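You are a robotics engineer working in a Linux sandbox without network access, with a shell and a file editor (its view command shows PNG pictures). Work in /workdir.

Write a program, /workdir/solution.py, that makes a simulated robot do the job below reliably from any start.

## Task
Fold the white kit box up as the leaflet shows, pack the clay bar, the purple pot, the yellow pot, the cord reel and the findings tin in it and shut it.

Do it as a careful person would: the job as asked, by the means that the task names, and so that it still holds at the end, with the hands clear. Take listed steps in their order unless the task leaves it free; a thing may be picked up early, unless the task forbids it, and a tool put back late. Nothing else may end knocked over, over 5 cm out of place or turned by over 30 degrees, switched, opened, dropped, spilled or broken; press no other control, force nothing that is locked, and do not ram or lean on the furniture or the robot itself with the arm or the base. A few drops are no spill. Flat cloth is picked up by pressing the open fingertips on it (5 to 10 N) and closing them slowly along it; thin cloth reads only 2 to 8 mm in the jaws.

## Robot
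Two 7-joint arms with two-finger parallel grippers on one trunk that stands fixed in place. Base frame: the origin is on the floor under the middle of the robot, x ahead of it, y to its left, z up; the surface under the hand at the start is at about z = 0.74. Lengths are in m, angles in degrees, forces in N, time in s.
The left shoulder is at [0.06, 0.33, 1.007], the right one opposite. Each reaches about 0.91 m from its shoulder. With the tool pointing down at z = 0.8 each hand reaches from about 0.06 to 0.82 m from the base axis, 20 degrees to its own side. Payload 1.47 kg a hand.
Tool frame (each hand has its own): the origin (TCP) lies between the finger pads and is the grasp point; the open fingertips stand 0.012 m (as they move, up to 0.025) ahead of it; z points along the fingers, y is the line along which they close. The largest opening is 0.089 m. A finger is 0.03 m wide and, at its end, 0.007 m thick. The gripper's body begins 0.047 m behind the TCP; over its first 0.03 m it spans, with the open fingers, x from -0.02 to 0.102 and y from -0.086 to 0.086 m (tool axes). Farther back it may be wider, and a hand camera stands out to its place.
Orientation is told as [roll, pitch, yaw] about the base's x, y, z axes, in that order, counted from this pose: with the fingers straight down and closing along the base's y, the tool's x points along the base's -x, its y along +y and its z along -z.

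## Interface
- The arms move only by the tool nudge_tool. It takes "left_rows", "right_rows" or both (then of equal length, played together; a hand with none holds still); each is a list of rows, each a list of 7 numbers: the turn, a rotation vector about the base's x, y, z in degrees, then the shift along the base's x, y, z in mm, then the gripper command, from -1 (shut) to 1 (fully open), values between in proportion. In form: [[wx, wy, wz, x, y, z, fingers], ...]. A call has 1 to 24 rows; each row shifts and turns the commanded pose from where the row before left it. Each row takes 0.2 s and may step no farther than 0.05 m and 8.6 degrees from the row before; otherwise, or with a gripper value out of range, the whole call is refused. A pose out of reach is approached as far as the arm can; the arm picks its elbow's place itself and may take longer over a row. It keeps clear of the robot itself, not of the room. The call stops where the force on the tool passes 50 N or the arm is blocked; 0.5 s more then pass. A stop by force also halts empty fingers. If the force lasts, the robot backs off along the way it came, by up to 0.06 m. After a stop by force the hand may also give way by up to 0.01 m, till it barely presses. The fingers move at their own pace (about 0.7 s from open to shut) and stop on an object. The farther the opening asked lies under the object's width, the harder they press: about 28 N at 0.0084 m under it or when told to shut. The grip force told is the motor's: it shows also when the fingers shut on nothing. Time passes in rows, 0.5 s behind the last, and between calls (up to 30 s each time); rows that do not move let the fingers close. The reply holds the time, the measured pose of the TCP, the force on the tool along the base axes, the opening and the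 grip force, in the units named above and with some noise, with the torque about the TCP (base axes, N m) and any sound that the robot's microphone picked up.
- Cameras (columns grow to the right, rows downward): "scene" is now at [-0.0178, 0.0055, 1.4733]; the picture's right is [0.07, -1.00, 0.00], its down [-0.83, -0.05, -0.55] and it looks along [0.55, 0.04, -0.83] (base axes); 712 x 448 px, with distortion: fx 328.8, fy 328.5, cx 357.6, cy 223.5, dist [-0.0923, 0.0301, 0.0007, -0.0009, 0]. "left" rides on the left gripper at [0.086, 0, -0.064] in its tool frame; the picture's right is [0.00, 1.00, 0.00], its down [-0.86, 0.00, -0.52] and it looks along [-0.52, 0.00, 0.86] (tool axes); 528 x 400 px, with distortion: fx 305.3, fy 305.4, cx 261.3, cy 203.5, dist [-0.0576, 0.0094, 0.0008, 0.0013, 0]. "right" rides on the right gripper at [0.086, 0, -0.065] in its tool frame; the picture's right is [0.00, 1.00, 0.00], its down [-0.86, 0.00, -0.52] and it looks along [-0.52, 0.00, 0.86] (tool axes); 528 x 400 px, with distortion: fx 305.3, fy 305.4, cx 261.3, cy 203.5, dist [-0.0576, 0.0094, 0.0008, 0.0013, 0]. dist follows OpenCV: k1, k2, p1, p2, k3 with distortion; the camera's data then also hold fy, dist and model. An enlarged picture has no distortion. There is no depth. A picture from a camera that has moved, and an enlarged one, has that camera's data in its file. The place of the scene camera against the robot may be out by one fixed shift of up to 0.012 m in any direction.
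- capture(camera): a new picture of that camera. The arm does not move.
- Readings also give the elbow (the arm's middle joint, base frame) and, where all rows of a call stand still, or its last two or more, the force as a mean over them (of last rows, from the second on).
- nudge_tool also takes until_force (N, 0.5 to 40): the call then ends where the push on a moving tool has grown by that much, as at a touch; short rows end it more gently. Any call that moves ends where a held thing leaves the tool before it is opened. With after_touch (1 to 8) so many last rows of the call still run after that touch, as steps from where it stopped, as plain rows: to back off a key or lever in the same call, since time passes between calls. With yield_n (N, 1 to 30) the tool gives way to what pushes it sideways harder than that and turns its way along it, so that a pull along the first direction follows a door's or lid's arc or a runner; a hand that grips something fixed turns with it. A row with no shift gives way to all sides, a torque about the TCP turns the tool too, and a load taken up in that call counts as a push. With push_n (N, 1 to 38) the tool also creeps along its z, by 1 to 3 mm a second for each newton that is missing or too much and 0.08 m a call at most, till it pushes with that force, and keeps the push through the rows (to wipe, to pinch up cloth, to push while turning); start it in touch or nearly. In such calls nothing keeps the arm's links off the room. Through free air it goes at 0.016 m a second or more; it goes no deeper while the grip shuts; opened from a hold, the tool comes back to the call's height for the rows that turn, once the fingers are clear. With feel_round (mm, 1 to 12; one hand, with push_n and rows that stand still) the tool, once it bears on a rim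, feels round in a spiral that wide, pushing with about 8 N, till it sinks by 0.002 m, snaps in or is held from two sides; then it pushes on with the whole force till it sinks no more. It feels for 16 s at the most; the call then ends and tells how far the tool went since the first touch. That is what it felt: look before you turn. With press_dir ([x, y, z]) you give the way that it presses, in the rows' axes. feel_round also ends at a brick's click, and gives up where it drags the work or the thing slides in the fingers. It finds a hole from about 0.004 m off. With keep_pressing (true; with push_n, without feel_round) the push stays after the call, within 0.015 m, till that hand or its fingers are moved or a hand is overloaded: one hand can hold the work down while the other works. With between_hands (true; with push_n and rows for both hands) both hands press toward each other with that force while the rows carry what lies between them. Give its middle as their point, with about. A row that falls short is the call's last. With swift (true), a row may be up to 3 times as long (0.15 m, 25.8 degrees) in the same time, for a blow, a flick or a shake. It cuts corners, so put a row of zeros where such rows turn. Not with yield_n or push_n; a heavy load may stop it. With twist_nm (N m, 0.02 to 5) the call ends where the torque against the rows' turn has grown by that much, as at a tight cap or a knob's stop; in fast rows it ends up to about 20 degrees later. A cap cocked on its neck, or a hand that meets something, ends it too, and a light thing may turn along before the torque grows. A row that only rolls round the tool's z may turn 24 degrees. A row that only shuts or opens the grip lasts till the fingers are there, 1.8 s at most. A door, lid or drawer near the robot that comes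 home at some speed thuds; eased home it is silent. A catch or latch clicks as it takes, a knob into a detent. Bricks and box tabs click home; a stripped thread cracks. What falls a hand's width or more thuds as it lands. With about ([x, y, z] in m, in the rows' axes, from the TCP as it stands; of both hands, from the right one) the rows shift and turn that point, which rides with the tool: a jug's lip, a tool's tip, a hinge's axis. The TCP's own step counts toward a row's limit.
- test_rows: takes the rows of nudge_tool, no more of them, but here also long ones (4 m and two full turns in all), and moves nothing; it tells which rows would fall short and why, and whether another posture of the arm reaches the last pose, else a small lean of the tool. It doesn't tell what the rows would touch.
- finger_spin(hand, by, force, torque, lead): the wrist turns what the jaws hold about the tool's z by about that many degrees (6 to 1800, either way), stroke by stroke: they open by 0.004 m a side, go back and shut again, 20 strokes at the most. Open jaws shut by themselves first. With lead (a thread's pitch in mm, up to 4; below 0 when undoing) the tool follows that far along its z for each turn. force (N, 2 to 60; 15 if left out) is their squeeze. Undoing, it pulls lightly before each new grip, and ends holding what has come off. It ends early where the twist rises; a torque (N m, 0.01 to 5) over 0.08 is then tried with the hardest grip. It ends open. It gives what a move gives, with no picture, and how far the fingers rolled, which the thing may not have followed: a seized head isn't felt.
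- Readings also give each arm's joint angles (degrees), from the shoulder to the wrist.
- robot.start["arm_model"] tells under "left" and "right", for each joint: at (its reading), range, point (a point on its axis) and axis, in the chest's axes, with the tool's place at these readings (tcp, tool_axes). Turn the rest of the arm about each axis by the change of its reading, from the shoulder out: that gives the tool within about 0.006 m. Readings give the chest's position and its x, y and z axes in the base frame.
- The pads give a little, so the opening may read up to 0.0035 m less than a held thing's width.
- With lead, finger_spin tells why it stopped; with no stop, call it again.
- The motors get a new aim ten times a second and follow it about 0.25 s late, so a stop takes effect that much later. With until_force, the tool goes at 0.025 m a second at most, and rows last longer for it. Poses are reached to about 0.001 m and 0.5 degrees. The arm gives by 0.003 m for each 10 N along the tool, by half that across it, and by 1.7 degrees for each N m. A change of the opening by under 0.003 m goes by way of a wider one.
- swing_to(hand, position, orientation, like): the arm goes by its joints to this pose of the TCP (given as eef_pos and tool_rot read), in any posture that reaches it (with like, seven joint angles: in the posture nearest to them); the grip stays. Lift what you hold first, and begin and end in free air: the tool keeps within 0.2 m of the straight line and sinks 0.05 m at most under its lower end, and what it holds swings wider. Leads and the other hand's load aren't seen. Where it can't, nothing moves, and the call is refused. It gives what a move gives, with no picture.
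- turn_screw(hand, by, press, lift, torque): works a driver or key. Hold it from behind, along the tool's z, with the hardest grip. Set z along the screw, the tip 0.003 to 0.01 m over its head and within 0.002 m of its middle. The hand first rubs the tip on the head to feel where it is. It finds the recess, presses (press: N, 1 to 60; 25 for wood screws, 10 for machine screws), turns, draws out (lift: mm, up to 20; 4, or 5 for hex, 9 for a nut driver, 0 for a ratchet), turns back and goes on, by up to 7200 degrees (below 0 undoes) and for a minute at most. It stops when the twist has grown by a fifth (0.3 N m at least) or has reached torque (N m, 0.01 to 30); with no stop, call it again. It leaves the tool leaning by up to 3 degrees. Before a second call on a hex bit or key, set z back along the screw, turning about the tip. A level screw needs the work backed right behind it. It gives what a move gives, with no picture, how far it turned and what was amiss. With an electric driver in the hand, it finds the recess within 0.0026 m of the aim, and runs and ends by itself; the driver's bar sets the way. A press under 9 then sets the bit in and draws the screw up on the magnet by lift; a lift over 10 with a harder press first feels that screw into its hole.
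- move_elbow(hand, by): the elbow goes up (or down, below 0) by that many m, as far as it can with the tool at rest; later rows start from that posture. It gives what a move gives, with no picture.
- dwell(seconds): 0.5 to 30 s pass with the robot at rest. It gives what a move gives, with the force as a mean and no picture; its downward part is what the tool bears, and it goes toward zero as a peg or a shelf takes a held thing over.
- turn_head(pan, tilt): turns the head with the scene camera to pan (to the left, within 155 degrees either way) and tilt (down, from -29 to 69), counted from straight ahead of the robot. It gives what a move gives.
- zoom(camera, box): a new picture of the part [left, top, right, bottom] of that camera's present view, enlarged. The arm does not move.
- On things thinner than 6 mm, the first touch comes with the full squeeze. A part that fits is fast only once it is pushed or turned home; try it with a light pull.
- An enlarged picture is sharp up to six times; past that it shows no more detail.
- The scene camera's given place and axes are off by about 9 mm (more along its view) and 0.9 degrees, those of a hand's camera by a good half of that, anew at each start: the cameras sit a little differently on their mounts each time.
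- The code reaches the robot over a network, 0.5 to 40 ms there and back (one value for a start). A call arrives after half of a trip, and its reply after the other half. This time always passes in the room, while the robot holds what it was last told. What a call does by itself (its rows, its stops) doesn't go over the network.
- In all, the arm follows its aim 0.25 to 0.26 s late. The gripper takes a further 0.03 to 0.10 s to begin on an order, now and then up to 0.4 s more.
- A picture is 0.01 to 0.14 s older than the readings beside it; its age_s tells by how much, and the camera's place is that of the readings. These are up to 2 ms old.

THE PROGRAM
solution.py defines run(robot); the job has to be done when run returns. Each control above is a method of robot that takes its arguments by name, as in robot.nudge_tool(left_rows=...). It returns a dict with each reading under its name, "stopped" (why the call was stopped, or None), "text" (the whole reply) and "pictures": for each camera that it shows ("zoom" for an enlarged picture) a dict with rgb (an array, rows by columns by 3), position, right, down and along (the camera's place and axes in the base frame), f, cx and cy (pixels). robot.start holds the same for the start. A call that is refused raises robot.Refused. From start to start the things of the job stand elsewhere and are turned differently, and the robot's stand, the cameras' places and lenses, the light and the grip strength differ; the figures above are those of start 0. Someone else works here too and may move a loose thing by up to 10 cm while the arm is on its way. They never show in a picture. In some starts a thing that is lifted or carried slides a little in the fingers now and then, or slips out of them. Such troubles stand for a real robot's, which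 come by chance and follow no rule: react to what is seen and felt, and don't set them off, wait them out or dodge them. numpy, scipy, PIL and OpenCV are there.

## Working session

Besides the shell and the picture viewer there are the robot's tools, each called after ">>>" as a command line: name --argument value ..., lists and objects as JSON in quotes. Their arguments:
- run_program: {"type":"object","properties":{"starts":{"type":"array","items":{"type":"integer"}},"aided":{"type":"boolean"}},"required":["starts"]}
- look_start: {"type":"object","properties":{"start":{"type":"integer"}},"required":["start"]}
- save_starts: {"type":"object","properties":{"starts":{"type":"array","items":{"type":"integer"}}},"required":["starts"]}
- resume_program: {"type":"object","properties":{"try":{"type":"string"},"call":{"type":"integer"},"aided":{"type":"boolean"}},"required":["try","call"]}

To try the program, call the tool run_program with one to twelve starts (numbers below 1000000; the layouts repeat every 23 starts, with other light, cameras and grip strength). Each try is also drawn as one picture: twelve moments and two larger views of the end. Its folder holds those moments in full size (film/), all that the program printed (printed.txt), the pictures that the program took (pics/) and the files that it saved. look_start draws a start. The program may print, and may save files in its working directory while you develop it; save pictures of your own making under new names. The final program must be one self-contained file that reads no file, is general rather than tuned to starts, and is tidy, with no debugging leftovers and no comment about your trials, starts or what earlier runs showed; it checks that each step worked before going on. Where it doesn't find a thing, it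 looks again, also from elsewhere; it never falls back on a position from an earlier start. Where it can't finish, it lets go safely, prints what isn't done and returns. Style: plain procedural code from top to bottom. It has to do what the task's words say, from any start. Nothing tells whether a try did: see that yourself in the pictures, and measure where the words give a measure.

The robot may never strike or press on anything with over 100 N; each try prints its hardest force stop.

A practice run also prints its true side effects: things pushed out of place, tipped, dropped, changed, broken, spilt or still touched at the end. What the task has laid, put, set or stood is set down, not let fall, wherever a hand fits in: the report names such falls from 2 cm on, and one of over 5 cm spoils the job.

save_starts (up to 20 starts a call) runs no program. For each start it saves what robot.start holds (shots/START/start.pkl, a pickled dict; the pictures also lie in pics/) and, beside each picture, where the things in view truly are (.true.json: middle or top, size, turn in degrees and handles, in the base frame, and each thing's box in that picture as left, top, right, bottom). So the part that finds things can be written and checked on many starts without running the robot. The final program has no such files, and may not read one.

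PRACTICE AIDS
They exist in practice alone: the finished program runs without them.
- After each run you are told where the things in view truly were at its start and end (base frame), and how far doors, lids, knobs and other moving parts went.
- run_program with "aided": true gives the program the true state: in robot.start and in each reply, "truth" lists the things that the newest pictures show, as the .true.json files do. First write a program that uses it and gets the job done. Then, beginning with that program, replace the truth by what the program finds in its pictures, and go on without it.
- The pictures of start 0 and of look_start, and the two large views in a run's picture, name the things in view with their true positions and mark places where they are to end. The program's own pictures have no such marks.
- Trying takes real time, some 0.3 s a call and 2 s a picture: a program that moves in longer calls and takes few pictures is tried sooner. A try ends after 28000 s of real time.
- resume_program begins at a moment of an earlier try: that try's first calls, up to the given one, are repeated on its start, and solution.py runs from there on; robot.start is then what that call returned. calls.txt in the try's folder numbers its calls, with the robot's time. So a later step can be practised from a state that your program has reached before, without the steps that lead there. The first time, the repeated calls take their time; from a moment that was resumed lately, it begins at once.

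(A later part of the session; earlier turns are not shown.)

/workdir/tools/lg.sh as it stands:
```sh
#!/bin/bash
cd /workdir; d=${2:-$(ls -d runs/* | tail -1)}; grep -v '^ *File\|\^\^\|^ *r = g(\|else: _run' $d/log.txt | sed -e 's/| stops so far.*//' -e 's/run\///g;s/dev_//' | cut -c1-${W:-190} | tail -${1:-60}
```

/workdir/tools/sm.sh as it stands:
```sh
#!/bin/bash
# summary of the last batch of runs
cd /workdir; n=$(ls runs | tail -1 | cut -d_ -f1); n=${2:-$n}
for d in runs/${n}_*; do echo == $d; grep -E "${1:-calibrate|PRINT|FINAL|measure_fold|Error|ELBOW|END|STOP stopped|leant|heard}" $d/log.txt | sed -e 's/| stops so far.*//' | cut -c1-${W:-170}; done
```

>>> run_program --starts '[1,11,22]' --aided true

```text
start 1: the program ran to its end; ended at 707 s after 305 calls; force stops 1, the hardest at 50 N; side effects: none; picture: runs/065_start1/film.png
truly, at the start (base frame, m): white kit box middle [0.452, 0.022, 0.741], turned -93.0 degrees; clay bar middle [0.616, -0.189, 0.751], turned 156.0 degrees; white kit box inside top [0.453, 0.022, 0.743], turned -93.0 degrees; purple pot middle [0.814, -0.069, 0.752], turned 102.0 degrees; yellow pot middle [0.819, -0.151, 0.752], turned -52.0 degrees; cord reel middle [0.519, -0.214, 0.752], turned 44.0 degrees; findings tin middle [0.431, -0.196, 0.75], turned 174.0 degrees; white kit box left side middle [0.457, 0.136, 0.741], turned to 0.0 degrees (shut 90.0, open 0.0); white kit box left front ear middle [0.355, 0.141, 0.741], turned to -0.0 degrees (shut 90.0, open 0.0); white kit box left back ear middle [0.558, 0.13, 0.741], turned to 0.0 degrees (shut 90.0, open 0.0); white kit box front wall middle [0.35, 0.027, 0.741], turned to -0.0 degrees (shut 90.0, open 0.0); white kit box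 back wall middle [0.553, 0.017, 0.741], turned to -0.0 degrees (shut 90.0, open 0.0); white kit box wall top middle [0.323, 0.029, 0.741], turned to -0.0 degrees (shut 90.0, open 0.0); white kit box inner wall middle [0.295, 0.03, 0.741], turned to 0.0 degrees (shut 90.0, open 0.0); white kit box right side middle [0.446, -0.091, 0.741], turned to 0.0 degrees (shut 90.0, open 0.0); leaflet middle [0.61, -0.359, 0.873], turned -180.0 degrees
truly, at the end (base frame, m): white kit box middle [0.471, 0.046, 0.742], turned -92.0 degrees; clay bar middle [0.616, -0.189, 0.751], turned 156.0 degrees; white kit box inside top [0.473, 0.046, 0.743], turned -92.0 degrees; purple pot middle [0.814, -0.069, 0.752], turned 102.0 degrees; yellow pot middle [0.819, -0.151, 0.752], turned -52.0 degrees; cord reel middle [0.519, -0.214, 0.752], turned 44.0 degrees; findings tin middle [0.431, -0.196, 0.75], turned 174.0 degrees; leaflet middle [0.61, -0.359, 0.873], turned -180.0 degrees; white kit box left front ear middle [0.398, 0.117, 0.774], turned to 86.7 degrees (shut 90.0, open 0.0); white kit box right side middle [0.468, -0.049, 0.765], turned to 73.8 degrees (shut 90.0, open 0.0); white kit box left side middle [0.474, 0.143, 0.765], turned to 72.3 degrees (shut 90.0, open 0.0); white kit box inner wall middle [0.323, 0.051, 0.771], turned to 17.8 degrees (shut 90.0, open 0.0); white kit box right back ear middle [0.553, -0.028, 0.772], turned to 67.2 degrees (shut 90.0, open 0.0); white kit box wall top middle [0.344, 0.05, 0.754], turned to 11.4 degrees (shut 90.0, open 0.0); white kit box right front ear middle [0.386, -0.02, 0.773], turned to 70.1 degrees (shut 90.0, open 0.0); white kit box front wall middle [0.371, 0.049, 0.747], turned to 12.8 degrees (shut 90.0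, open 0.0)
truly, parts that move: white kit box left side turns from 90 (shut) to 0 (open) degrees: 0 at the start, 0 to 123.9 on the way, 72.3 at the end; white kit box left front ear turns from 90 (shut) to 0 (open) degrees: -0 at the start, -0 to 162.3 on the way, 86.7 at the end; white kit box left back ear turns from 90 (shut) to 0 (open) degrees: 0 at the start, 0 to 164.5 on the way, 84.8 at the end; white kit box front wall turns from 90 (shut) to 0 (open) degrees: -0 at the start, -0.3 to 90.7 on the way, 12.8 at the end; white kit box back wall turns from 90 (shut) to 0 (open) degrees: -0 at the start, -0.2 to 2.5 on the way, -0 at the end; white kit box wall top turns from 90 (shut) to 0 (open) degrees: -0 at the start, -0.3 to 72.3 on the way, 11.4 at the end; white kit box inner wall turns from 90 (shut) to 0 (open) degrees: 0 at the start, 0 to 111 on the way, 17.8 at the end; white kit box right side turns from 90 (shut) to 0 (open) degrees: 0 at the start, 0 to 126.6 on the way, 73.8 at the end
Trouble in lock_front: the fingers came down on something else
Trouble in lock_front: the front's tabs did not click home
Trouble in lock_front: stopped in row 19 (right hand): the force on the tool passed its limit at 50 N (the readings are from after the stop); the commanded pose is now the measured one
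Trouble in lock_front: the fingers found nothing under them
Trouble in lock_front: the fingers found nothing under them
Not done: lock the front over the ears, bring the lid into reach, fold the flap, fold the right wing, fold the left wing, raise the back and the lid, pack the clay bar, pack the findings tin, pack the cord reel, pack the purple pot, pack the yellow pot, shut the lid.

start 11: the program ran to its end; ended at 489 s after 245 calls; force stops 1, the hardest at 50 N; side effects: none; picture: runs/065_start11/film.png
truly, at the start (base frame, m): white kit box middle [0.558, 0.17, 0.741], turned -23.0 degrees; clay bar middle [0.846, 0.096, 0.751], turned -78.0 degrees; white kit box inside top [0.559, 0.172, 0.743], turned -23.0 degrees; purple pot middle [0.856, 0.212, 0.752], turned -67.0 degrees; yellow pot middle [0.747, 0.061, 0.752], turned 87.0 degrees; cord reel middle [0.615, -0.064, 0.752], turned 33.0 degrees; findings tin middle [0.544, -0.109, 0.75], turned 135.0 degrees; white kit box left side middle [0.453, 0.215, 0.741], turned to 0.0 degrees (shut 90.0, open 0.0); white kit box left back ear middle [0.493, 0.307, 0.741], turned to 0.0 degrees (shut 90.0, open 0.0); white kit box left front ear middle [0.413, 0.12, 0.741], turned to -0.0 degrees (shut 90.0, open 0.0); white kit box back wall middle [0.598, 0.263, 0.741], turned to -0.0 degrees (shut 90.0, open 0.0); white kit box front wall middle [0.518, 0.077, 0.741], turned to -0.0 degrees (shut 90.0, open 0.0); white kit box wall top middle [0.507, 0.051, 0.741], turned to -0.0 degrees (shut 90.0, open 0.0); white kit box left lid wing middle [0.542, 0.395, 0.741], turned to 0.0 degrees (shut 90.0, open 0.0); white kit box inner wall middle [0.497, 0.026, 0.741], turned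 to -0.0 degrees (shut 90.0, open 0.0); white kit box lid middle [0.635, 0.352, 0.741], turned to -0.0 degrees (shut 90.0, open 0.0)
truly, at the end (base frame, m): white kit box middle [0.509, 0.09, 0.741], turned -73.0 degrees; clay bar middle [0.869, 0.097, 0.751], turned -101.0 degrees; white kit box inside top [0.511, 0.091, 0.743], turned -73.0 degrees; purple pot middle [0.856, 0.212, 0.752], turned -67.0 degrees; yellow pot middle [0.757, 0.005, 0.752], turned 146.0 degrees; cord reel middle [0.615, -0.064, 0.752], turned 33.0 degrees; findings tin middle [0.544, -0.109, 0.75], turned 135.0 degrees; white kit box right side middle [0.535, 0.005, 0.766], turned to 89.2 degrees (shut 90.0, open 0.0); white kit box right back ear middle [0.598, 0.053, 0.766], turned to 88.0 degrees (shut 90.0, open 0.0); white kit box right front ear middle [0.456, 0.012, 0.766], turned to 89.6 degrees (shut 90.0, open 0.0); white kit box right lid wing middle [0.731, 0.05, 0.742], turned to 0.1 degrees (shut 90.0, open 0.0); white kit box back wall middle [0.606, 0.12, 0.742], turned to 0.0 degrees (shut 90.0, open 0.0); white kit box wall top middle [0.439, 0.069, 0.791], turned to 89.7 degrees (shut 90.0, open 0.0); white kit box inner wall middle [0.442, 0.07, 0.766], turned to 89.5 degrees (shut 90.0, open 0.0); white kit box front wall middle [0.436, 0.068, 0.766], turned to 89.4 degrees (shut 90.0, open 0.0); white kit box left back ear middle [0.562, 0.171, 0.766], turned to 87.6 degrees (shut 90.0, open 0.0)
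truly, parts that move: white kit box left side turns from 90 (shut) to 0 (open) degrees: 0 at the start, 0 to 126.9 on the way, 89.2 at the end; white kit box left back ear turns from 90 (shut) to 0 (open) degrees: 0 at the start, 0 to 162.5 on the way, 87.6 at the end; white kit box left front ear turns from 90 (shut) to 0 (open) degrees: -0 at the start, -0 to 158.9 on the way, 89.6 at the end; white kit box back wall turns from 90 (shut) to 0 (open) degrees: -0 at the start, -0.5 to 5.1 on the way, 0 at the end; white kit box front wall turns from 90 (shut) to 0 (open) degrees: -0 at the start, -0.1 to 90.7 on the way, 89.4 at the end; white kit box wall top turns from 90 (shut) to 0 (open) degrees: -0 at the start, -0 to 98 on the way, 89.7 at the end; white kit box left lid wing turns from 90 (shut) to 0 (open) degrees: 0 at the start, 0 to 0.1 on the way, 0.1 at the end; white kit box inner wall turns from 90 (shut) to 0 (open) degrees: -0 at the start, -0 to 108 on the way, 89.5 at the end
Trouble in fold_side: stopped in row 4 (right hand): the force on the tool passed its limit at 50 N (the readings are from after the stop); the commanded pose is now the measured one
Trouble in place_box: a place was out of reach
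Trouble in place_box: it found no way there; nothing moved
Trouble in place_box: it found no way there; nothing moved
Trouble in place_box: it found no way there; nothing moved
Trouble in place_box: it found no way there; nothing moved
Trouble in back_off: it found no way there; nothing moved
Trouble in back_off: it found no way there; nothing moved
Trouble in back_off: it found no way there; nothing moved
Trouble in back_off: it found no way there; nothing moved
Trouble in back_off: it found no way there; nothing moved
Not done: bring the lid into reach, fold the flap, fold the right wing, fold the left wing, raise the back and the lid, pack the clay bar, pack the findings tin, pack the cord reel, pack the purple pot, pack the yellow pot, shut the lid.

start 22: the program ran to its end; ended at 506 s after 252 calls; force stops 2, the hardest at 50 N; side effects: none; picture: runs/065_start22/film.png
truly, at the start (base frame, m): white kit box middle [0.534, -0.288, 0.741], turned -80.0 degrees; clay bar middle [0.487, -0.502, 0.751], turned 112.0 degrees; white kit box inside top [0.535, -0.287, 0.743], turned -80.0 degrees; purple pot middle [0.569, -0.507, 0.752], turned -101.0 degrees; yellow pot middle [0.738, -0.496, 0.752], turned -105.0 degrees; cord reel middle [0.409, -0.516, 0.752], turned -180.0 degrees; findings tin middle [0.308, -0.424, 0.75], turned 94.0 degrees; white kit box left side middle [0.514, -0.176, 0.741], turned to 0.0 degrees (shut 90.0, open 0.0); white kit box left back ear middle [0.614, -0.159, 0.741], turned to 0.0 degrees (shut 90.0, open 0.0); white kit box left front ear middle [0.413, -0.193, 0.741], turned to -0.0 degrees (shut 90.0, open 0.0); leaflet middle [0.543, -0.665, 0.873], turned -179.0 degrees; white kit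 box right front ear middle [0.452, -0.417, 0.741], turned to -0.0 degrees (shut 90.0, open 0.0); white kit box left lid wing middle [0.714, -0.152, 0.741], turned to 0.0 degrees (shut 90.0, open 0.0); white kit box inner wall middle [0.379, -0.314, 0.741], turned to 0.0 degrees (shut 90.0, open 0.0); white kit box wall top middle [0.406, -0.309, 0.741], turned to -0.0 degrees (shut 90.0, open 0.0); white kit box back wall middle [0.633, -0.27, 0.741], turned to -0.0 degrees (shut 90.0, open 0.0)
truly, at the end (base frame, m): white kit box middle [0.476, -0.242, 0.741], turned -69.0 degrees; clay bar middle [0.487, -0.502, 0.751], turned 112.0 degrees; white kit box inside top [0.477, -0.242, 0.743], turned -69.0 degrees; purple pot middle [0.569, -0.507, 0.752], turned -101.0 degrees; yellow pot middle [0.738, -0.496, 0.752], turned -105.0 degrees; cord reel middle [0.409, -0.516, 0.752], turned -180.0 degrees; findings tin middle [0.308, -0.424, 0.75], turned 94.0 degrees; white kit box left back ear middle [0.519, -0.151, 0.773], turned to 89.0 degrees (shut 90.0, open 0.0); leaflet middle [0.543, -0.665, 0.873], turned -179.0 degrees; white kit box left lid wing middle [0.624, -0.073, 0.742], turned to 0.0 degrees (shut 90.0, open 0.0); white kit box left side middle [0.44, -0.153, 0.765], turned to 73.5 degrees (shut 90.0, open 0.0); white kit box lid middle [0.659, -0.17, 0.742], turned to -0.1 degrees (shut 90.0, open 0.0); white kit box right front ear middle [0.43, -0.333, 0.773], turned to 85.3 degrees (shut 90.0, open 0.0); white kit box back wall middle [0.57, -0.205, 0.742], turned to 0.1 degrees (shut 90.0, open 0.0); white kit box right side middle [0.51, -0.331, 0.765], turned to 74.4 degrees (shut 90.0, open 0.0); white kit box lid flap middle [0.744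, -0.137, 0.741], turned to 0.0 degrees (shut 90.0, open 0.0)
truly, parts that move: white kit box left side turns from 90 (shut) to 0 (open) degrees: 0 at the start, 0 to 125.2 on the way, 73.5 at the end; white kit box left back ear turns from 90 (shut) to 0 (open) degrees: 0 at the start, 0 to 166.4 on the way, 89 at the end; white kit box left front ear turns from 90 (shut) to 0 (open) degrees: -0 at the start, -0 to 163.1 on the way, 88 at the end; white kit box right front ear turns from 90 (shut) to 0 (open) degrees: -0 at the start, -0 to 160.5 on the way, 85.3 at the end; white kit box left lid wing turns from 90 (shut) to 0 (open) degrees: 0 at the start, 0 to 0 on the way, 0 at the end; white kit box inner wall turns from 90 (shut) to 0 (open) degrees: 0 at the start, 0 to 21.8 on the way, 7.1 at the end; white kit box wall top turns from 90 (shut) to 0 (open) degrees: -0 at the start, -0 to 46.6 on the way, 19.4 at the end; white kit box back wall turns from 90 (shut) to 0 (open) degrees: -0 at the start, -0 to 0.3 on the way, 0.1 at the end
Trouble in raise_front: a place was out of reach
Trouble in raise_front: a place was out of reach
Trouble in raise_front: a place was out of reach
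Trouble in raise_front: stopped in row 3 (right hand): the force on the tool passed its limit at 50 N (the readings are from after the stop); the commanded pose is now the measured one
Trouble in raise_front: stopped in row 3 (right hand): the force on the tool passed its limit at 50 N (the readings are from after the stop); the commanded pose is now the measured one
Not done: fold the front up, lock the front over the ears, bring the lid into reach, fold the flap, fold the right wing, fold the left wing, raise the back and the lid, pack the clay bar, pack the findings tin, pack the cord reel, pack the purple pot, pack the yellow pot, shut the lid.
```

```bash
cd /workdir; tools/sm.sh 'calibrate|PRINT|FINAL|Error|END|(flap|wing|back|lid|front) [0-9]+ true|best_pose|plan_grip|unseen'
```

```text
== runs/065_start1
 calibrate 1.1 box[451.6 22.6 -2.8] err[-0.4 0.6 0.2] table739.8 [-2.2 14.3 -8.5 -0.7 -0.6 -0.3] [11.2 -2.7 3.9 -0.4 -0.3 -0.3] [3.5 -5.7 -4.3 -1.4 -0.5 -0.1]
 best_pose [453.8 23.6 -2.7] -> [453.8 23.6 1.3]
 measure_fold front 51 true None
PRINT Trouble in lock_front: the fingers came down on something else
 measure_fold front 43 true None
PRINT Trouble in lock_front: the front's tabs did not click home
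 measure_fold front 63 true None
PRINT Trouble in lock_front: stopped in row 19 (right hand): the force on the tool passed its limit at 50 N (the readings are from after the stop); the commanded pose is 
 measure_fold front 20 true 12.2
PRINT Trouble in lock_front: the fingers found nothing under them
 measure_fold front 20 true 15.2
PRINT Trouble in lock_front: the fingers found nothing under them
PRINT Not done: lock the front over the ears, bring the lid into reach, fold the flap, fold the right wing, fold the left wing, raise the back and the lid, pack the clay 
END real 1097 elbow -341.2
FINAL LS72 LF87 LB85 FW13 BW-0 WT11 IW18 RS74 RB67 RF70 LID0 RW0 LW0 FL0
== runs/065_start11
 calibrate 1.2 box[558.1 170.2 67.1] err[0.1 0.2 0.1] table740.0 [10.1 2.7 -3.2 0.1 0.2 -0.4] [3.1 7. -4.5 0.5 -0.3 -0. ] [0.8 1.1 7.8 -0.1 -0.5 -0.1]
PRINT Trouble in fold_side: stopped in row 4 (right hand): the force on the tool passed its limit at 50 N (the readings are from after the stop); the commanded pose is no
 best_pose [572.2 171.8 67.5] -> [502.2 91.8 15.5]
 measure_fold front 36 true None
 best_pose [509.5 90.5 17. ] -> [399.5 50.5 1. ]
 plan_grip cord reel gap23 ('left', 324, 0, 40)
PRINT Trouble in place_box: a place was out of reach
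PRINT Trouble in place_box: it found no way there; nothing moved
PRINT Trouble in place_box: it found no way there; nothing moved
PRINT Trouble in place_box: it found no way there; nothing moved
PRINT Trouble in place_box: it found no way there; nothing moved
PRINT Trouble in back_off: it found no way there; nothing moved
PRINT Trouble in back_off: it found no way there; nothing moved
PRINT Trouble in back_off: it found no way there; nothing moved
PRINT Trouble in back_off: it found no way there; nothing moved
PRINT Trouble in back_off: it found no way there; nothing moved
PRINT Not done: bring the lid into reach, fold the flap, fold the right wing, fold the left wing, raise the back and the lid, pack the clay bar, pack the findings tin, pa
END real 799 elbow -373.90000000000003
FINAL LS89 LB88 LF90 BW0 FW89 WT90 LW0 IW90 LID-0 RF90 RS89 RB88 RW0 FL0
== runs/065_start22
 calibrate 1.3 box[533. -287.4 10. ] err[-1. 0.6 -0. ] table740.1 [8.6 0.9 -1.9 0.3 -0.4 -0.5] [1. 2.1 -9. -0.6 0.1 -0.8] [-2.9 -0.3 -9.9 -0.1 0.1 0. ]
 best_pose [538.4 -291.4 9.8] -> [448.4 -221.4 21.8]
PRINT Trouble in raise_front: a place was out of reach
PRINT Trouble in raise_front: a place was out of reach
 measure_fold front 2 true None
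PRINT Trouble in raise_front: a place was out of reach
 measure_fold front 4 true None
PRINT Trouble in raise_front: stopped in row 3 (right hand): the force on the tool passed its limit at 50 N (the readings are from after the stop); the commanded pose is 
 measure_fold front 4 true None
PRINT Trouble in raise_front: stopped in row 3 (right hand): the force on the tool passed its limit at 50 N (the readings are from after the stop); the commanded pose is 
PRINT Not done: fold the front up, lock the front over the ears, bring the lid into reach, fold the flap, fold the right wing, fold the left wing, raise the back and the 
END real 844 elbow -609.4000000000001
FINAL LS74 LB89 LF88 RF85 LW0 IW7 WT19 BW0 FW-0 RS74 RB86 LID-0 RW0 FL0
```

```bash
cd /workdir; W=165 tools/lg.sh 900 runs/065_start1 | sed -n '/>> raise_front/,/did not click/p' | head -62
```

```text
>> raise_front at call 148
149 [291] hold_down/travel/move: L[52.3 15.7 15.5] f[-0.8 0.2 -0.3] off[0 -1 0 0] 
150 [292] hold_down/touch_down/shift: L[52.3 14.4 7.4] f[-0.6 0.4 0. ] STOP touch
151 [295] pin/hold_down/shift: L[54.3 13.2 6.5] f[-7.9 4.4 23. ] off[2 -2 0 0] 
 fit_box 0.98 err[-0.6 0.3 0.1]
153 [300] lift_edge/travel/move: (l[-7 3 24]) R[-190.5 1.3 9.6] f[0.5 -0.3 1.1] off[2 0 0 0] 
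154 [302] <genexpr>/lift_edge/shift: (l[-6 3 23]) R[-189.5 0.9 0.5] f[0. 0.6 0.7] STOP touch
155 [302] <genexpr>/lift_edge/shift: (l[-6 2 24]) R[-189.3 0.9 0.5] f[-1.7 -1. 1.7] 
156 [305] <genexpr>/lift_edge/shift: (l[-5 4 25]) R[-182.9 0.5 0.7] f[-7.6 -0.2 4.4] 
157 [305] <genexpr>/lift_edge/shift: (l[-4 4 24]) R[-182.5 0.2 0.7] f[-6.2 0.9 3.2] 
158 [307] start_crease/<genexpr>/lift_edge: (l[-2 2 25]) R[-176.3 -1.6 23. ] f[-7.6 -1.5 0.5] IW7 WT8 FW6 off[5 -2 0 0] 
159 [308] start_crease/<genexpr>/lift_edge: (l[-3 2 26]) R[-159.4 -0.6 43.1] f[-7.5 -0.3 3.2] IW21 WT30 FW2 
160 [308] start_crease/<genexpr>/lift_edge: (l[-2 3 27]) R[-152.9 -0.3 46.4] f[-6.3 -1.4 4.6] WT39 FW-0 
161 [310] <genexpr>/lift_edge/move: (l[-2 3 26]) R[-194.7 -1.5 60.3] f[1.2 0.2 0.4] IW5 WT14 
162 [313] attempt/raise_front/move: (l[-1 2 25]) R[-189.5 2. 7.9] f[0. 0.4 -0.7] off[1 0 0 0] 
163 [318] attempt/raise_front/move: (l[-1 2 25]) R[-90.3 0.7 75.4] f[-1.2 0.3 1.4] IW13 WT29 FW75 
164 [323] attempt/raise_front/pause: L[53.4 14.3 6.5] f[0.5 1.3 25. ] R[-90.1 0.4 75.2] f[-1.5 -0.4 2.5] 
165 [326] attempt/raise_front/move: (l[0 2 25]) R[-174.1 -0.2 54.8] f[-0. -0.9 -0.5] IW7 WT16 FW41 
166 [327] raise_front/let_go/shift: L[46. 18.8 64. ] f[-0.4 -0.3 -0.1] 
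167 [330] stand_by/travel/move: L[-7.7 213.5 169.4] f[0. 0. 0.7] 
168 [335] stand_by/travel/move: R[4.1 -216. 169. ] f[0.1 0.5 -0.3] 
 fit_box 0.97 err[-0.2 -0.1 0.2]
 measure_fold front 51 true None
>> lock_front at call 169
170 [340] roll_front/travel/move: R[-185.4 -17.6 63. ] f[-0.6 -0.4 0. ] 
171 [342] roll_front/travel/move: L[75. -0.2 59. ] f[-0.7 0.8 0. ] w71 
172 [346] lock_front/roll_front/shift: L[76.5 -0.1 33.6] f[1.5 -0.1 5.1] w73 RB83 LB87 RS90 LS90 
173 [347] lock_front/roll_front/shift: L[77.2 0.1 31.5] f[-0.5 0.1 9.1] w74 LS92 
174 [353] lock_front/roll_front/move: (l[1 1 9]) R[-52.7 -20.1 70.9] f[-4.5 -0.5 3.1] IW13 WT33 RB95 LB99 FW90 LF90 off[13 1 0 0] 
175 [356] lock_front/roll_front/move: (l[-1 1 7]) R[-36. -19.8 34.9] f[5.7 -0.3 5.6] IW75 WT72 FW87 
176 [362] lock_front/roll_front/pause: L[77.4 -0.8 29.4] f[-0.5 -0.9 7.5] w74 R[-36.3 -19.7 34.9] f[5.1 -0.4 5.5] 
177 [364] lock_front/roll_front/shift: L[74.7 1.1 68.1] f[-0. -0.5 0. ] w70 IW71 WT69 LB88 RB86 off[0 1 0 0] 
178 [364] hold_down/travel/move: L[74.2 0.5 84. ] f[-0.4 0. -0.1] w70 (r[2 0 4]) 
179 [367] hold_down/travel/move: L[98.5 45.9 14.6] f[0.3 0.3 0. ] RS88 LS88 off[-3 1 0 0] 
180 [369] hold_down/touch_down/shift: L[99.4 45.6 4.7] f[-0.2 -0.1 1. ] STOP touch
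181 [371] roll_front/hold_down/shift: L[100.9 44.5 3.2] f[-12.5 6. 30.2] 
182 [374] lock_front/roll_front/move: (l[-10 6 30]) R[-32.8 -9.2 15.7] f[0.8 0.1 2.6] IW78 
183 [377] lock_front/roll_front/shift: (l[-11 6 29]) R[-50.7 -11. 14.3] f[4.5 -0.7 0.4] IW101 FW89 
184 [380] lock_front/roll_front/shift: (l[-12 4 30]) R[-59.8 -10.2 15.5] f[18.4 2.9 0.4] IW111 off[-6 1 -2 2] 
185 [385] attempt/lock_front/roll_front: (l[-15 2 30]) R[-64. -8.8 10.1] f[23.7 0.2 11.1] off[-9 1 -3 0] 
186 [387] lock_front/roll_front/shift: (l[-13 2 30]) R[-31.9 -9.4 12.7] f[1.5 -0.4 0.9] IW93 WT58 off[2 1 -3 0] 
187 [389] roll_front/travel/move: (l[-12 1 30]) R[-32.6 -12.2 85.4] f[0.6 -0. -0.3] IW64 WT40 RF86 FW52 LS73 
188 [390] lock_front/roll_front/travel: (l[-11 1 28]) R[-32.6 -11.9 85.3] f[0.8 0.1 0.8] 
189 [392] roll_front/travel/move: (l[-10 1 30]) R[-71.6 -9.9 85.2] f[-0. -0.2 0.1] 
190 [395] roll_front/touch_down/shift: (l[-10 1 29]) R[-73.2 -11.1 67.7] f[0.2 -0. -0.2] LF86 STOP touch
PRINT Trouble in lock_front: the fingers came down on something else
191 [397] recover/back_off/shift: L[108. 46.4 130.8] f[0.1 -0.7 -0.1] RS74 
192 [400] recover/back_off/shift: R[-72.1 -10.5 150.8] f[0.6 0.5 0.1] 
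193 [402] stand_by/travel/move: L[-4.3 214. 172.1] f[-0.2 0.2 0. ] 
194 [405] stand_by/travel/move: R[5.2 -216. 171.1] f[0.2 0.2 -0.2] 
 fit_box 0.97 err[-0.6 0.9 0.1]
 measure_fold front 43 true None
 measure_fold rim 21 true 40.1
 measure_fold inner 2 true 64.5
196 [412] roll_front/travel/move: R[-186. -19.5 59.1] f[-0.1 -0.2 -0.5] off[1 -1 0 0] 
197 [415] roll_front/travel/move: L[75.3 0.5 57.3] f[-1.6 0.1 -0.2] w71 
198 [418] lock_front/roll_front/shift: L[75.5 0.6 32.4] f[1.2 0. 4.7] w73 LB86 RB83 LS92 RS92 RF88 
199 [420] lock_front/roll_front/shift: L[76.3 0.1 31.4] f[-0.6 -0.2 8.3] w74 
200 [425] lock_front/roll_front/move: (l[0 1 8]) R[-50.7 -20.9 71.3] f[-0.2 -1.5 0.2] LF89 
201 [429] lock_front/roll_front/move: (l[0 0 10]) R[-43.3 -20. 30.9] f[0.5 0.4 -0.5] 
202 [435] lock_front/roll_front/pause: L[76.1 -0. 31.3] f[0.4 0.3 8.7] w74 
203 [436] lock_front/roll_front/shift: L[72.5 0.5 70.5] f[-0.6 0.3 -0.5] w71 RS75 
```

```bash
cd /workdir && W=165 tools/lg.sh 900 runs/065_start11 | sed -n '/>> fold_side left/,/PRINT/p' | cut -c1-140;  W=165 tools/lg.sh 900 runs/065_start11 | sed -n '/>> raise_front/,$p' | grep -v "spot\|see_thing" | head -58
```

```text
>> fold_side left at call 48
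49 [84] hold_down/travel/move: R[-1.5 -58.4 14.7] f[-0. -0.2 -0.2] off[0 0 0 0] 
50 [86] hold_down/touch_down/shift: R[-0.5 -57.8 5.3] f[0.2 -0.5 0.7] STOP touch
51 [88] pin/hold_down/shift: R[2.2 -59.2 4.7] f[-9.2 4.3 24.8] off[2 -1 0 0] 
 fit_box 0.95 err[0.4 0.3 0.1]
53 [92] lift_edge/travel/move: L[0.7 148.2 10.1] f[0.8 0.4 -0.1] (r[-7 4 23]) off[0 -1 0 0] 
54 [94] <genexpr>/lift_edge/shift: L[1. 148.1 0.5] f[0.1 -0.3 0.1] (r[-8 4 24]) STOP touch
55 [95] <genexpr>/lift_edge/shift: L[1.1 147.6 0.3] f[0.5 1.1 1.7] (r[-7 4 24]) 
56 [97] <genexpr>/lift_edge/shift: L[1. 141.2 0.4] f[0. 13.3 10.3] (r[-6 1 23]) off[1 -2 0 0] 
57 [98] <genexpr>/lift_edge/shift: L[0.9 141.1 0.5] f[1. 12. 8.] (r[-7 0 24]) 
58 [100] start_crease/<genexpr>/lift_edge: L[1.3 133.8 15.7] f[0. 0.4 1.6] off[1 -7 1 0] STOP stopped in row 4 (right hand): the force on th
PRINT Trouble in fold_side: stopped in row 4 (right hand): the force on the tool passed its limit at 50 N (the readings are from after the s
>> raise_front at call 163
164 [319] hold_down/travel/move: L[51.6 15.3 15.2] f[0.1 0.8 1.1] off[-1 0 0 0] 
165 [321] hold_down/touch_down/shift: L[50. 16.9 7.3] f[-0.3 0.1 0.5] STOP touch
166 [323] pin/hold_down/shift: L[52.1 15.3 6.2] f[-6.9 4.9 25.3] off[1 -1 0 0] 
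 fit_box 0.96 err[1. -0.8 -0.3]
168 [327] lift_edge/travel/move: (l[-6 4 25]) R[-188.7 -1.2 9.7] f[0.6 0. 0.4] off[0 0 0 0] 
169 [329] <genexpr>/lift_edge/shift: (l[-5 4 24]) R[-188.9 -0.1 0.6] f[0.8 -0.3 0.2] STOP touch
170 [330] <genexpr>/lift_edge/shift: (l[-4 4 24]) R[-188.9 0.4 0.4] f[-0.6 -1.6 3.9] 
171 [332] <genexpr>/lift_edge/shift: (l[-4 4 25]) R[-184.7 1.5 0.5] f[-7.3 -1.4 6.5] 
172 [333] <genexpr>/lift_edge/shift: (l[-5 3 25]) R[-184.5 1.5 0.5] f[-6.5 1.1 4.7] 
173 [334] start_crease/<genexpr>/lift_edge: (l[-1 2 22]) R[-178.7 0.4 21.8] f[-9.1 -0.9 0.2] IW6 WT7 FW6 off[3 -1 0 0] 
174 [335] start_crease/<genexpr>/lift_edge: (l[0 3 26]) R[-161.4 0.4 41.8] f[-6.9 -1.6 3.4] IW21 WT29 FW2 off[5 -2 0 0] 
175 [336] start_crease/<genexpr>/lift_edge: (l[0 3 25]) R[-154.3 0.2 45.4] f[-6.6 -1.3 4.4] WT40 FW-0 
176 [337] <genexpr>/lift_edge/move: (l[0 3 24]) R[-194.2 -0.6 59.7] f[-0.6 0.2 0.3] IW5 WT14 
177 [341] attempt/raise_front/move: (l[0 2 25]) R[-190.4 1. 6.3] f[-1.4 0.5 0.9] off[-1 0 0 0] 
178 [346] attempt/raise_front/move: (l[1 3 25]) R[-90.8 -0.6 74.9] f[-1.7 1.1 0.9] IW12 WT28 FW77 
179 [350] attempt/raise_front/pause: L[50.5 16.6 5.9] f[0.7 2.5 25. ] R[-91.2 -1.3 74.9] f[-1.9 0.3 0.7] 
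180 [354] attempt/raise_front/move: (l[0 3 25]) R[-172.9 0.1 55.2] f[0.2 0. -0.5] IW7 WT16 FW41 
181 [356] raise_front/let_go/shift: L[42.4 20.9 63.4] f[0.8 -0.3 0. ] 
182 [359] stand_by/travel/move: L[20.8 213.4 169.7] f[-0.5 0.2 0. ] 
183 [363] stand_by/travel/move: R[-23.6 -214.4 170.8] f[0.5 0.6 0.4] 
 fit_box 0.96 err[0.9 -0.2 -0.3]
 measure_fold front 36 true None
>> lock_front at call 184
185 [368] roll_front/travel/move: R[-184. -19.3 63.4] f[0.4 0.7 0.6] 
186 [371] roll_front/travel/move: L[74.8 -2. 58.6] f[-0.4 1.1 -0.1] w72 
187 [375] lock_front/roll_front/shift: L[75.9 -1. 33.1] f[0.2 -0.2 4.1] w74 RS89 LS91 
188 [376] lock_front/roll_front/shift: L[77.1 -0.1 31.1] f[-0.1 2.4 8.1] w74 RB86 RS92 
189 [382] lock_front/roll_front/move: (l[0 0 8]) R[-53.6 -18.8 70. ] f[-4.2 0.7 3.6] IW12 WT32 RB102 LB101 FW90 LF90 off[15 0 0 0] 
190 [385] lock_front/roll_front/move: (l[-2 -1 6]) R[-33.1 -19.1 39.8] f[8.7 1.6 9.6] WT98 IW45 FW88 RB110 LB109 off[19 2 1 0] 
191 [392] lock_front/roll_front/pause: L[75.5 -3.2 16.2] f[-1.6 -1.7 7.5] w75 R[-33.3 -19.2 39.7] f[7.9 1.3 11.6] 
192 [394] lock_front/roll_front/shift: L[75. -0.3 53.2] f[-0.3 -0.3 -0.8] w71 IW40 WT95 RB88 LB88 off[-7 5 3 0] 
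193 [395] hold_down/travel/move: L[74.3 1.1 85.4] f[0.1 -0.3 -0.5] w71 
194 [397] hold_down/travel/move: L[98.3 43.7 15.9] f[0.1 -0.2 1. ] RS90 off[-9 5 3 0] 
195 [399] hold_down/touch_down/shift: L[98.5 44.2 4.6] f[-0.6 -0.2 0.8] STOP touch
196 [401] roll_front/hold_down/shift: L[99.9 42.9 3.3] f[-10.3 6.3 30.3] 
197 [405] lock_front/roll_front/move: (l[-10 6 29]) R[-33.3 -8.5 15.8] f[0.8 0.7 2.4] IW45 off[-10 6 3 0] 
198 [407] lock_front/roll_front/shift: (l[-10 6 29]) R[-45.7 -10.3 15.8] f[11.4 2.1 -0.1] IW63 BW5 off[-9 6 3 5] 
199 [410] lock_front/roll_front/shift: (l[-11 6 29]) R[-50.8 -10.2 16.9] f[14.8 2.6 -2.9] IW82 WT84 
200 [416] attempt/lock_front/roll_front: (l[-16 2 31]) R[-69.7 -9.6 4.5] f[24.3 2.7 2.2] IW108 WT72 BW-0 off[-16 6 1 0] 
201 [417] lock_front/roll_front/shift: (l[-11 0 30]) R[-28.3 -9.2 12.6] f[-0.1 -0.1 -0.9] IW103 WT76 off[2 5 1 0] 
202 [419] roll_front/travel/move: (l[-11 0 28]) R[-27.8 -7.4 84.6] f[-0.5 0. 0.2] 
203 [420] lock_front/roll_front/travel: (l[-10 0 29]) R[-27.7 -7.8 83.9] f[0.3 0.6 0.3] 
204 [422] roll_front/travel/move: (l[-10 1 29]) R[-73.2 -10.5 85.6] f[-0.5 0. 0.2] 
205 [427] roll_front/touch_down/shift: (l[-10 0 30]) R[-72.6 -10.1 53.9] f[0.6 0. 0.4] WT80 IW99 STOP touch
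206 [430] lock_front/roll_front/shift: (l[-8 0 28]) R[-70.6 -9. 51.8] f[-13.3 -8.3 33. ] WT90 FW91 IW90 RF91 off[4 4 1 0] | heard: click, click
207 [431] roll_front/let_go/shift: (l[-9 1 30]) R[-72.7 -9.4 109. ] f[0.3 0.6 0.5] 
208 [434] stand_by/travel/move: (l[-9 1 30]) R[-21.9 -212.9 168.8] f[-0.2 0.1 0.5] 
209 [435] roll_front/let_go/shift: L[111.4 45. 59.6] f[0.2 -0.4 -0.3] off[3 6 1 0] 
210 [438] stand_by/travel/move: L[24.5 214. 168.2] f[0.5 0.3 -0.6] 
 fit_box 0.80 err[0.5 0.5 -0. ]
>> place_box lid at call 211
 best_pose [509.5 90.5 17. ] -> [399.5 50.5 1. ]
 plan_grip cord reel gap23 ('left', 324, 0, 40)
217 [445] pick_up/travel/move: L[26. 207.2 180.4] f[-0.1 -0.4 -0.2] off[-1 0 0 0] 
218 [450] pick_up/travel/move: L[55.1 -178.9 75.5] f[0.4 0.7 0.2] w55 | left hand out of reach, approached as far as the arm can: row 17 (row 17: the arm would meet 
PRINT Trouble in place_box: a place was out of reach
219 [453] recover/back_off/shift: R[-30.7 -218.3 169.7] f[-0.1 0.2 0.3] 
```

```bash
cd /workdir && for r in 051 052 053 054 055 056 057 058; do d=$(ls -d runs/${r}_*); echo "== $d: $(sed -n '/^def dev_run/,$p' $d/solution.py | tail -n +2 | tr -s ' ' | tr '\n' ';' | cut -c1-420)"; grep -E "IW|click" $d/log.txt | tail -4 | sed -e 's/| stops so far.*//' | cut -c1-150; done
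```

```text
== runs/051_start1:  def st(tag=''):; T=true_folds(); log(' ',tag,[round(T.get(k,-1)) for k in ('front','rim','inner')]); travel("right", (-185, -20, 62), (90, 0, -15), height=130); travel("left", (74, 0, 58), (0, 0, 0), grip=0.6, height=90); shift("left", (0, 0, -30), 15, until_force=9); shift("left", (0, 0, 0), 5, push_n=9, keep_pressing=True, press_dir=-UP); move("right", *[(x, -20, z) for x, z in ((-140, 62), (-120, 72), (-100, 78),
193 [378] run/dev_run/shift: R[-71.5 -16.5 19.5] f[19.6 1.5 -3.8] IW97 WT74 
194 [380] run/dev_run/shift: R[-75.1 -16.2 18.3] f[21.5 3.2 -3.5] IW105 WT70 FW90 off[-22 2 -1 1] 
195 [380] run/dev_run/shift: R[-78.2 -16.6 16.3] f[23.8 2.1 -4.5] IW108 
205 [391] run/dev_run/shift: R[-83.3 -17.9 74. ] f[0. -0.7 -0.9] IW59 RF86 WT49 FW51 RS78 LS78 off[-26 1 -3 0] 
== runs/052_start1:  travel("right", (-185, -20, 62), (90, 0, -15), height=130); travel("left", (74, 0, 58), (0, 0, 0), grip=0.6, height=90); shift("left", (0, 0, -30), 15, until_force=9); shift("left", (0, 0, 0), 5, push_n=9, keep_pressing=True, press_dir=-UP); move("right", *[(x, -20, z) for x, z in ((-140, 62), (-120, 72), (-100, 78), (-80, 78), (-66, 76),(-52,70),(-38,62),(-28,53),(-25,43))], step=8); for x,z in ((-28,35),(-36,31),(
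170 [349] run/dev_run/move: R[-26.3 -20.1 35.9] f[0.5 0.3 5.7] IW56 
171 [350] run/dev_run/move: R[-35.1 -20.7 29.4] f[2.5 0.1 2.1] IW70 
174 [359] run/dev_run/shift: L[75.4 2.9 66.6] f[-0. 0.2 0.3] w70 IW67 RS89 LB81 RB83 off[-5 1 1 0] 
179 [367] run/dev_run/move: R[-48. -11. 18.9] f[1.9 -1.2 1.1] IW72 off[-9 1 0 0] 
== runs/053_start1:  travel("right", (-185, -20, 62), (90, 0, -15), height=130); travel("left", (74, 0, 58), (0, 0, 0), grip=0.6, height=90); shift("left", (0, 0, -30), 15, until_force=9); shift("left", (0, 0, 0), 5, push_n=9, keep_pressing=True, press_dir=-UP); move("right", *[(x, -20, z) for x, z in ((-140, 62), (-120, 72), (-100, 78), (-80, 78), (-66, 76),(-52,70),(-38,62),(-28,53),(-25,43),(-28,35),(-36,31),(-44,30))], step=8); paus
186 [378] run/dev_run/shift: R[-49.3 -15. 10.3] f[9.2 -0.4 0.2] IW103 WT71 
187 [379] run/dev_run/shift: R[-53.1 -14.5 10.1] f[9.3 0.7 -1.6] IW109 FW90 
196 [388] run/dev_run/shift: R[-51.3 -14. 11.7] f[2.8 -0.6 0.7] IW103 WT68 BW1 
197 [389] run/dev_run/shift: R[-52.5 -14.3 80.6] f[-0.1 -0.4 0.6] IW62 WT44 RF85 FW51 LS76 off[-5 2 -2 0] 
== runs/054_start1:  def st():; T=true_folds(); log(' ',[T.get(k) for k in ('front','rim','inner','left front ear','right front ear','left side','right side')]); travel("right", (-185, -20, 62), (90, 0, -15), height=130); travel("left", (74, 0, 58), (0, 0, 0), grip=0.6, height=90); shift("left", (0, 0, -30), 15, until_force=9); shift("left", (0, 0, 0), 5, push_n=9, keep_pressing=True, press_dir=-UP); move("right", *[(x, -20, z) for x, z
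168 [346] run/dev_run/move: R[-54.1 -19.9 72. ] f[-4.3 -1.8 3.1] IW14 WT39 LB88 RB89 FW90 RF90 LF90 off[6 0 1 0] 
169 [349] run/dev_run/move: R[-38.7 -20. 34.3] f[3.4 0.4 1.8] IW64 WT76 FW88 
171 [357] run/dev_run/shift: L[74.5 2.1 66.8] f[0.8 0.8 0.4] w70 IW61 WT78 FW86 RB86 off[3 0 1 0] 
174 [361] hold_down/touch_down/shift: L[54.5 51.5 17.4] f[-1.1 -0.3 0.2] IW58 STOP touch
== runs/055_start1:  def st():; T=true_folds(); log(' ',[T.get(k) for k in ('front','rim','inner','left front ear','right front ear','left side','right side')]); travel("right", (-185, -20, 62), (90, 0, -15), height=130); travel("left", (74, 0, 58), (0, 0, 0), grip=0.6, height=90); shift("left", (0, 0, -30), 15, until_force=9); shift("left", (0, 0, 0), 5, push_n=9, keep_pressing=True, press_dir=-UP); move("right", *[(x, -20, z) for x, z
185 [376] run/dev_run/shift: R[-48.8 -14.9 14.2] f[10.2 0.6 0.2] IW93 WT76 
186 [377] run/dev_run/shift: R[-51.1 -14.5 13.9] f[11.6 0.3 0.1] IW99 WT73 off[-3 2 0 1] 
187 [378] run/dev_run/shift: R[-55.3 -14. 14. ] f[10.4 0.7 -1.4] IW108 WT70 
198 [388] run/dev_run/shift: R[-62. -11.6 11.4] f[23.9 -0.4 14.3] IW106 
== runs/056_start1:  lock_front(); place_box("lid", "right", (-73, 0, 25), (90, 0, 0)); crease_flap(); for hand in ("right", "left"):; crease_wing(hand); raise_lid();
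176 [368] dev_run/lock_front/move: R[-29.9 -14.4 12.7] f[1.6 0.1 2.1] IW72 WT79 FW88 
177 [371] dev_run/lock_front/shift: R[-44. -15.3 13.2] f[8.4 -1.1 0.2] IW93 WT76 
178 [374] dev_run/lock_front/shift: R[-53.5 -13.8 12.9] f[18.9 4.1 -6.2] IW110 FW90 WT70 off[0 1 0 1] 
180 [379] dev_run/lock_front/shift: R[-54.4 -13.2 3.8] f[2.2 1.3 1.6] IW108 WT72 off[-1 1 -1 0] 
== runs/057_start1:  def st():; T=true_folds(); log(' ',[T.get(k) for k in ('front','rim','inner')]); travel("right", (-185, -20, 62), (90, 0, -15), height=130); travel("left", (74, 0, 58), (0, 0, 0), grip=0.6, height=90); shift("left", (0, 0, -30), 15, until_force=9); shift("left", (0, 0, 0), 5, push_n=9, keep_pressing=True, press_dir=-UP); move("right", *[(x, -20, z) for x, z in ((-140, 62), (-120, 72), (-100, 78), (-80, 78), (-66, 76
182 [379] run/dev_run/shift: R[-56.2 -7.9 14. ] f[16.6 -5. 16.9] IW106 WT74 
183 [381] run/dev_run/shift: R[-56.2 -7.7 13.3] f[17.6 -4.3 20.4] IW100 WT80 
184 [382] run/dev_run/shift: R[-56.3 -7.5 13. ] f[17. -8.2 28.5] | heard: click, click
185 [384] run/dev_run/shift: R[-36.7 -9.6 6.3] f[0.6 0.4 -0.1] IW90 WT89 
== runs/058_start1:  lock_front(); place_box("lid", "right", (-73, 0, 25), (90, 0, 0)); crease_flap(); for hand in ("right", "left"):; crease_wing(hand); raise_lid();
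174 [363] hold_down/touch_down/shift: L[98.6 43.9 4.6] f[-1.3 0.6 0.5] IW58 STOP touch
176 [369] dev_run/lock_front/move: R[-31.3 -11.4 15.4] f[2.1 -0.8 1.8] IW70 WT79 RS88 
177 [372] dev_run/lock_front/shift: R[-45.5 -10.7 15.8] f[9.4 -1.7 -1. ] IW88 FW89 
178 [374] dev_run/lock_front/shift: R[-52.2 -9.4 16.7] f[2.6 0.9 1.3] IW94 WT68 off[-9 3 -3 0] STOP stopped in row 9 (left hand): the force on the too
```

```bash
cd /workdir && sed -n '/^def lock_front/,/^def /p' runs/050_start1/solution.py; W=150 tools/lg.sh 900 runs/059_start1 | head -24
```

```text
def lock_front():
    """Roll the front over the ears and press its tabs into their slots."""
    travel("right", (-185, -20, 62), (90, 0, -15), height=130)
    travel("left", (74, 0, 58), (0, 0, 0), grip=0.6, height=90)
    shift("left", (0, 0, -30), 15, until_force=9)
    shift("left", (0, 0, 0), 5, push_n=9, keep_pressing=True, press_dir=-UP)
    move("right", *[(x, -20, z) for x, z in ((-140, 62), (-120, 72), (-100, 78), (-80, 78), (-66, 76), (-56, 70),
                                             (-50, 62), (-46, 54), (-42, 47), (-40, 40), (-41, 33), (-43, 26),
                                             (-44, 21))], step=8)
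    pause(6)
    shift("left", (0, 0, 45), 3)
    hold_down("left", 50, 15, (0, 15, 0), 35)
    shift("right", (0, 0, 14 - tip("right")[2]), 2)
    clicks = S["clicks"]
    for _ in range(14):
        shift("right", (-3, 0, 0.3), 2)
        if force("right")[0] > 19:
            break
    for _ in range(10):
        if S["clicks"] == clicks and force("right")[2] < 26:
            shift("right", (0, 0, -2), 2, push_n=28, press_dir=(-1, 0, 0))
    shift("right", (20, 0, 8), 3)
    shift("right", (0, 0, 70), 3)
    if S["clicks"] == clicks:
        raise RuntimeError("the front's tabs did not click home")
    S["folds"].update({"front": 90, "rim": 87, "inner": 93, "left side": 89, "right side": 89})
    travel("right", (-73, 0, 64), (90, 0, 0))
    touch_down("right", 53)
    shift("right", (0, 0, 0), 8, push_n=30, press_dir=-UP)
    let_go("right")
    let_go("left")
    S["steady"] |= {"left side", "right side"}
    look()


# ---------------------------------------------------------------- folding the lid

def crease_flap():
>> lock_front at call 163
164 [333] lock_front/travel/move: R[-186.4 -17. 60.6] f[0.6 0.3 -0.2] IW6 WT17 FW39 RF88 LF84 LS74 RS74 LB87 RB86 off[1 0 0 0] 
165 [336] lock_front/travel/move: L[75.7 1.8 56.8] f[0.2 0.1 0.3] w71 
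166 [339] lock_front/shift: L[77.1 2.4 32.4] f[0.7 0.5 5. ] w73 LB84 LS90 RS91 
167 [341] lock_front/shift: L[77.5 1.7 31.3] f[0.1 0.4 8.5] w74 RB83 
168 [346] lock_front/move: R[-52.7 -19.8 71.9] f[-4.3 -0.9 2.9] IW13 WT37 LB92 RB93 FW90 RF90 LF90 off[10 1 1 0] 
169 [349] lock_front/move: R[-38.9 -19.8 34.5] f[2.1 0.2 2.6] IW67 WT76 FW88 LB90 RB91 off[8 0 1 0] 
170 [356] lock_front/pause: L[77.4 1.5 29.8] f[-0.5 -0.6 7.3] w74 R[-39.4 -19.9 34.4] f[3.8 -0. 1.6] 
171 [357] lock_front/shift: L[74.7 3. 66.7] f[0.7 0.6 0. ] w71 IW64 FW86 LB87 RB86 off[4 0 1 0] 
172 [358] hold_down/travel/move: L[75. 3.4 86.1] f[-0.3 -0.1 0.3] w71 RS89 
173 [360] hold_down/travel/move: L[96.3 45.8 15.2] f[0.6 -0.6 0. ] LS89 off[1 0 1 0] 
174 [362] hold_down/touch_down/shift: L[97.7 45. 4.6] f[-1.1 0.2 0.1] IW60 STOP touch
175 [365] lock_front/hold_down/shift: L[99.4 43.6 3.1] f[-13.6 6.4 29.1] 
176 [368] lock_front/move: R[-31.8 -9.4 14.6] f[1.6 -0.9 1.8] IW73 WT78 
177 [370] lock_front/shift: R[-45. -9.9 15.3] f[9.1 -1.5 0.2] IW94 WT76 FW89 
178 [373] lock_front/shift: R[-54.3 -8.8 15.1] f[16.5 3.1 0.1] IW110 WT70 off[0 2 0 1] 
179 [379] lock_front: R[-58.3 -7.6 10.1] f[26.1 0.1 12.4] IW107 WT74 off[-4 1 -2 0] 
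180 [380] lock_front/shift: R[-32.5 -10.3 12.2] f[0.4 0.4 0.1] off[2 1 -1 0] 
181 [382] lock_front/travel/move: R[-31. -10. 83.9] f[0.5 0.1 0.5] 
182 [383] lock_front/travel: R[-31.1 -9.6 82.8] f[0.2 -0.8 -0.5] 
183 [385] lock_front/travel/move: R[-72.7 -9.8 85.3] f[-0.5 0.5 -0.2] 
184 [390] lock_front/touch_down/shift: R[-73.2 -10.5 54.2] f[0. -0.3 0.2] STOP touch
185 [393] lock_front/shift: R[-71. -9.6 51.6] f[-9. -12. 32.3] WT89 IW90 | heard: click, click
186 [394] lock_front/let_go/shift: R[-73.6 -11.5 111.5] f[-0.4 -0.2 0.5] 
```

```bash
cd /workdir && grep -n "^def " steps1.py steps2.py | tr '\n' ' '; echo; grep -l "click" runs/0[0-4]*/*.txt | tr '\n' ' '; echo; grep -ih "pinch\|squeez" runs/0[0-4]*/log.txt runs/0[0-4]*/printed.txt 2>/dev/null | grep IW | cut -c1-170 | head -30
```

```text
steps1.py:2:def hold(s,x,y,tilt=12,F=25,R=None,g=0): steps1.py:9:def lift_edge(h,edge,out,R,angles,r=49.2,F=9): steps1.py:16:def away(s,y=200,x=0): steps1.py:19:def side(s): steps1.py:24:def ear(s,e,top=150): steps2.py:1:def raise_edge(h,edge,out,o,r,F,angles=(28,55)): steps2.py:14:def fold_over(h,hinge,out,r,top,dw,a0=25): steps2.py:22:def side(s): steps2.py:26:def ear(s,e,dw=0.5): steps2.py:33:def restand(s): steps2.py:38:def front(): steps2.py:48:def clamp(g=0.6,F=9,x=74): steps2.py:54:def roll(): steps2.py:62:def pinch(): steps2.py:74:def flatten(h,hinge,out,r,top,dw): steps2.py:85:def press_flat(h,hinge,out,r,dw,F=15): steps2.py:94:def lid_up(): steps2.py:103:def shut(): 
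runs/035_start1/log.txt 
[280] pinch: R[-74.3 -0.9 24.9] f[0.1 -0.3 -0.4] w10 IW93 
```

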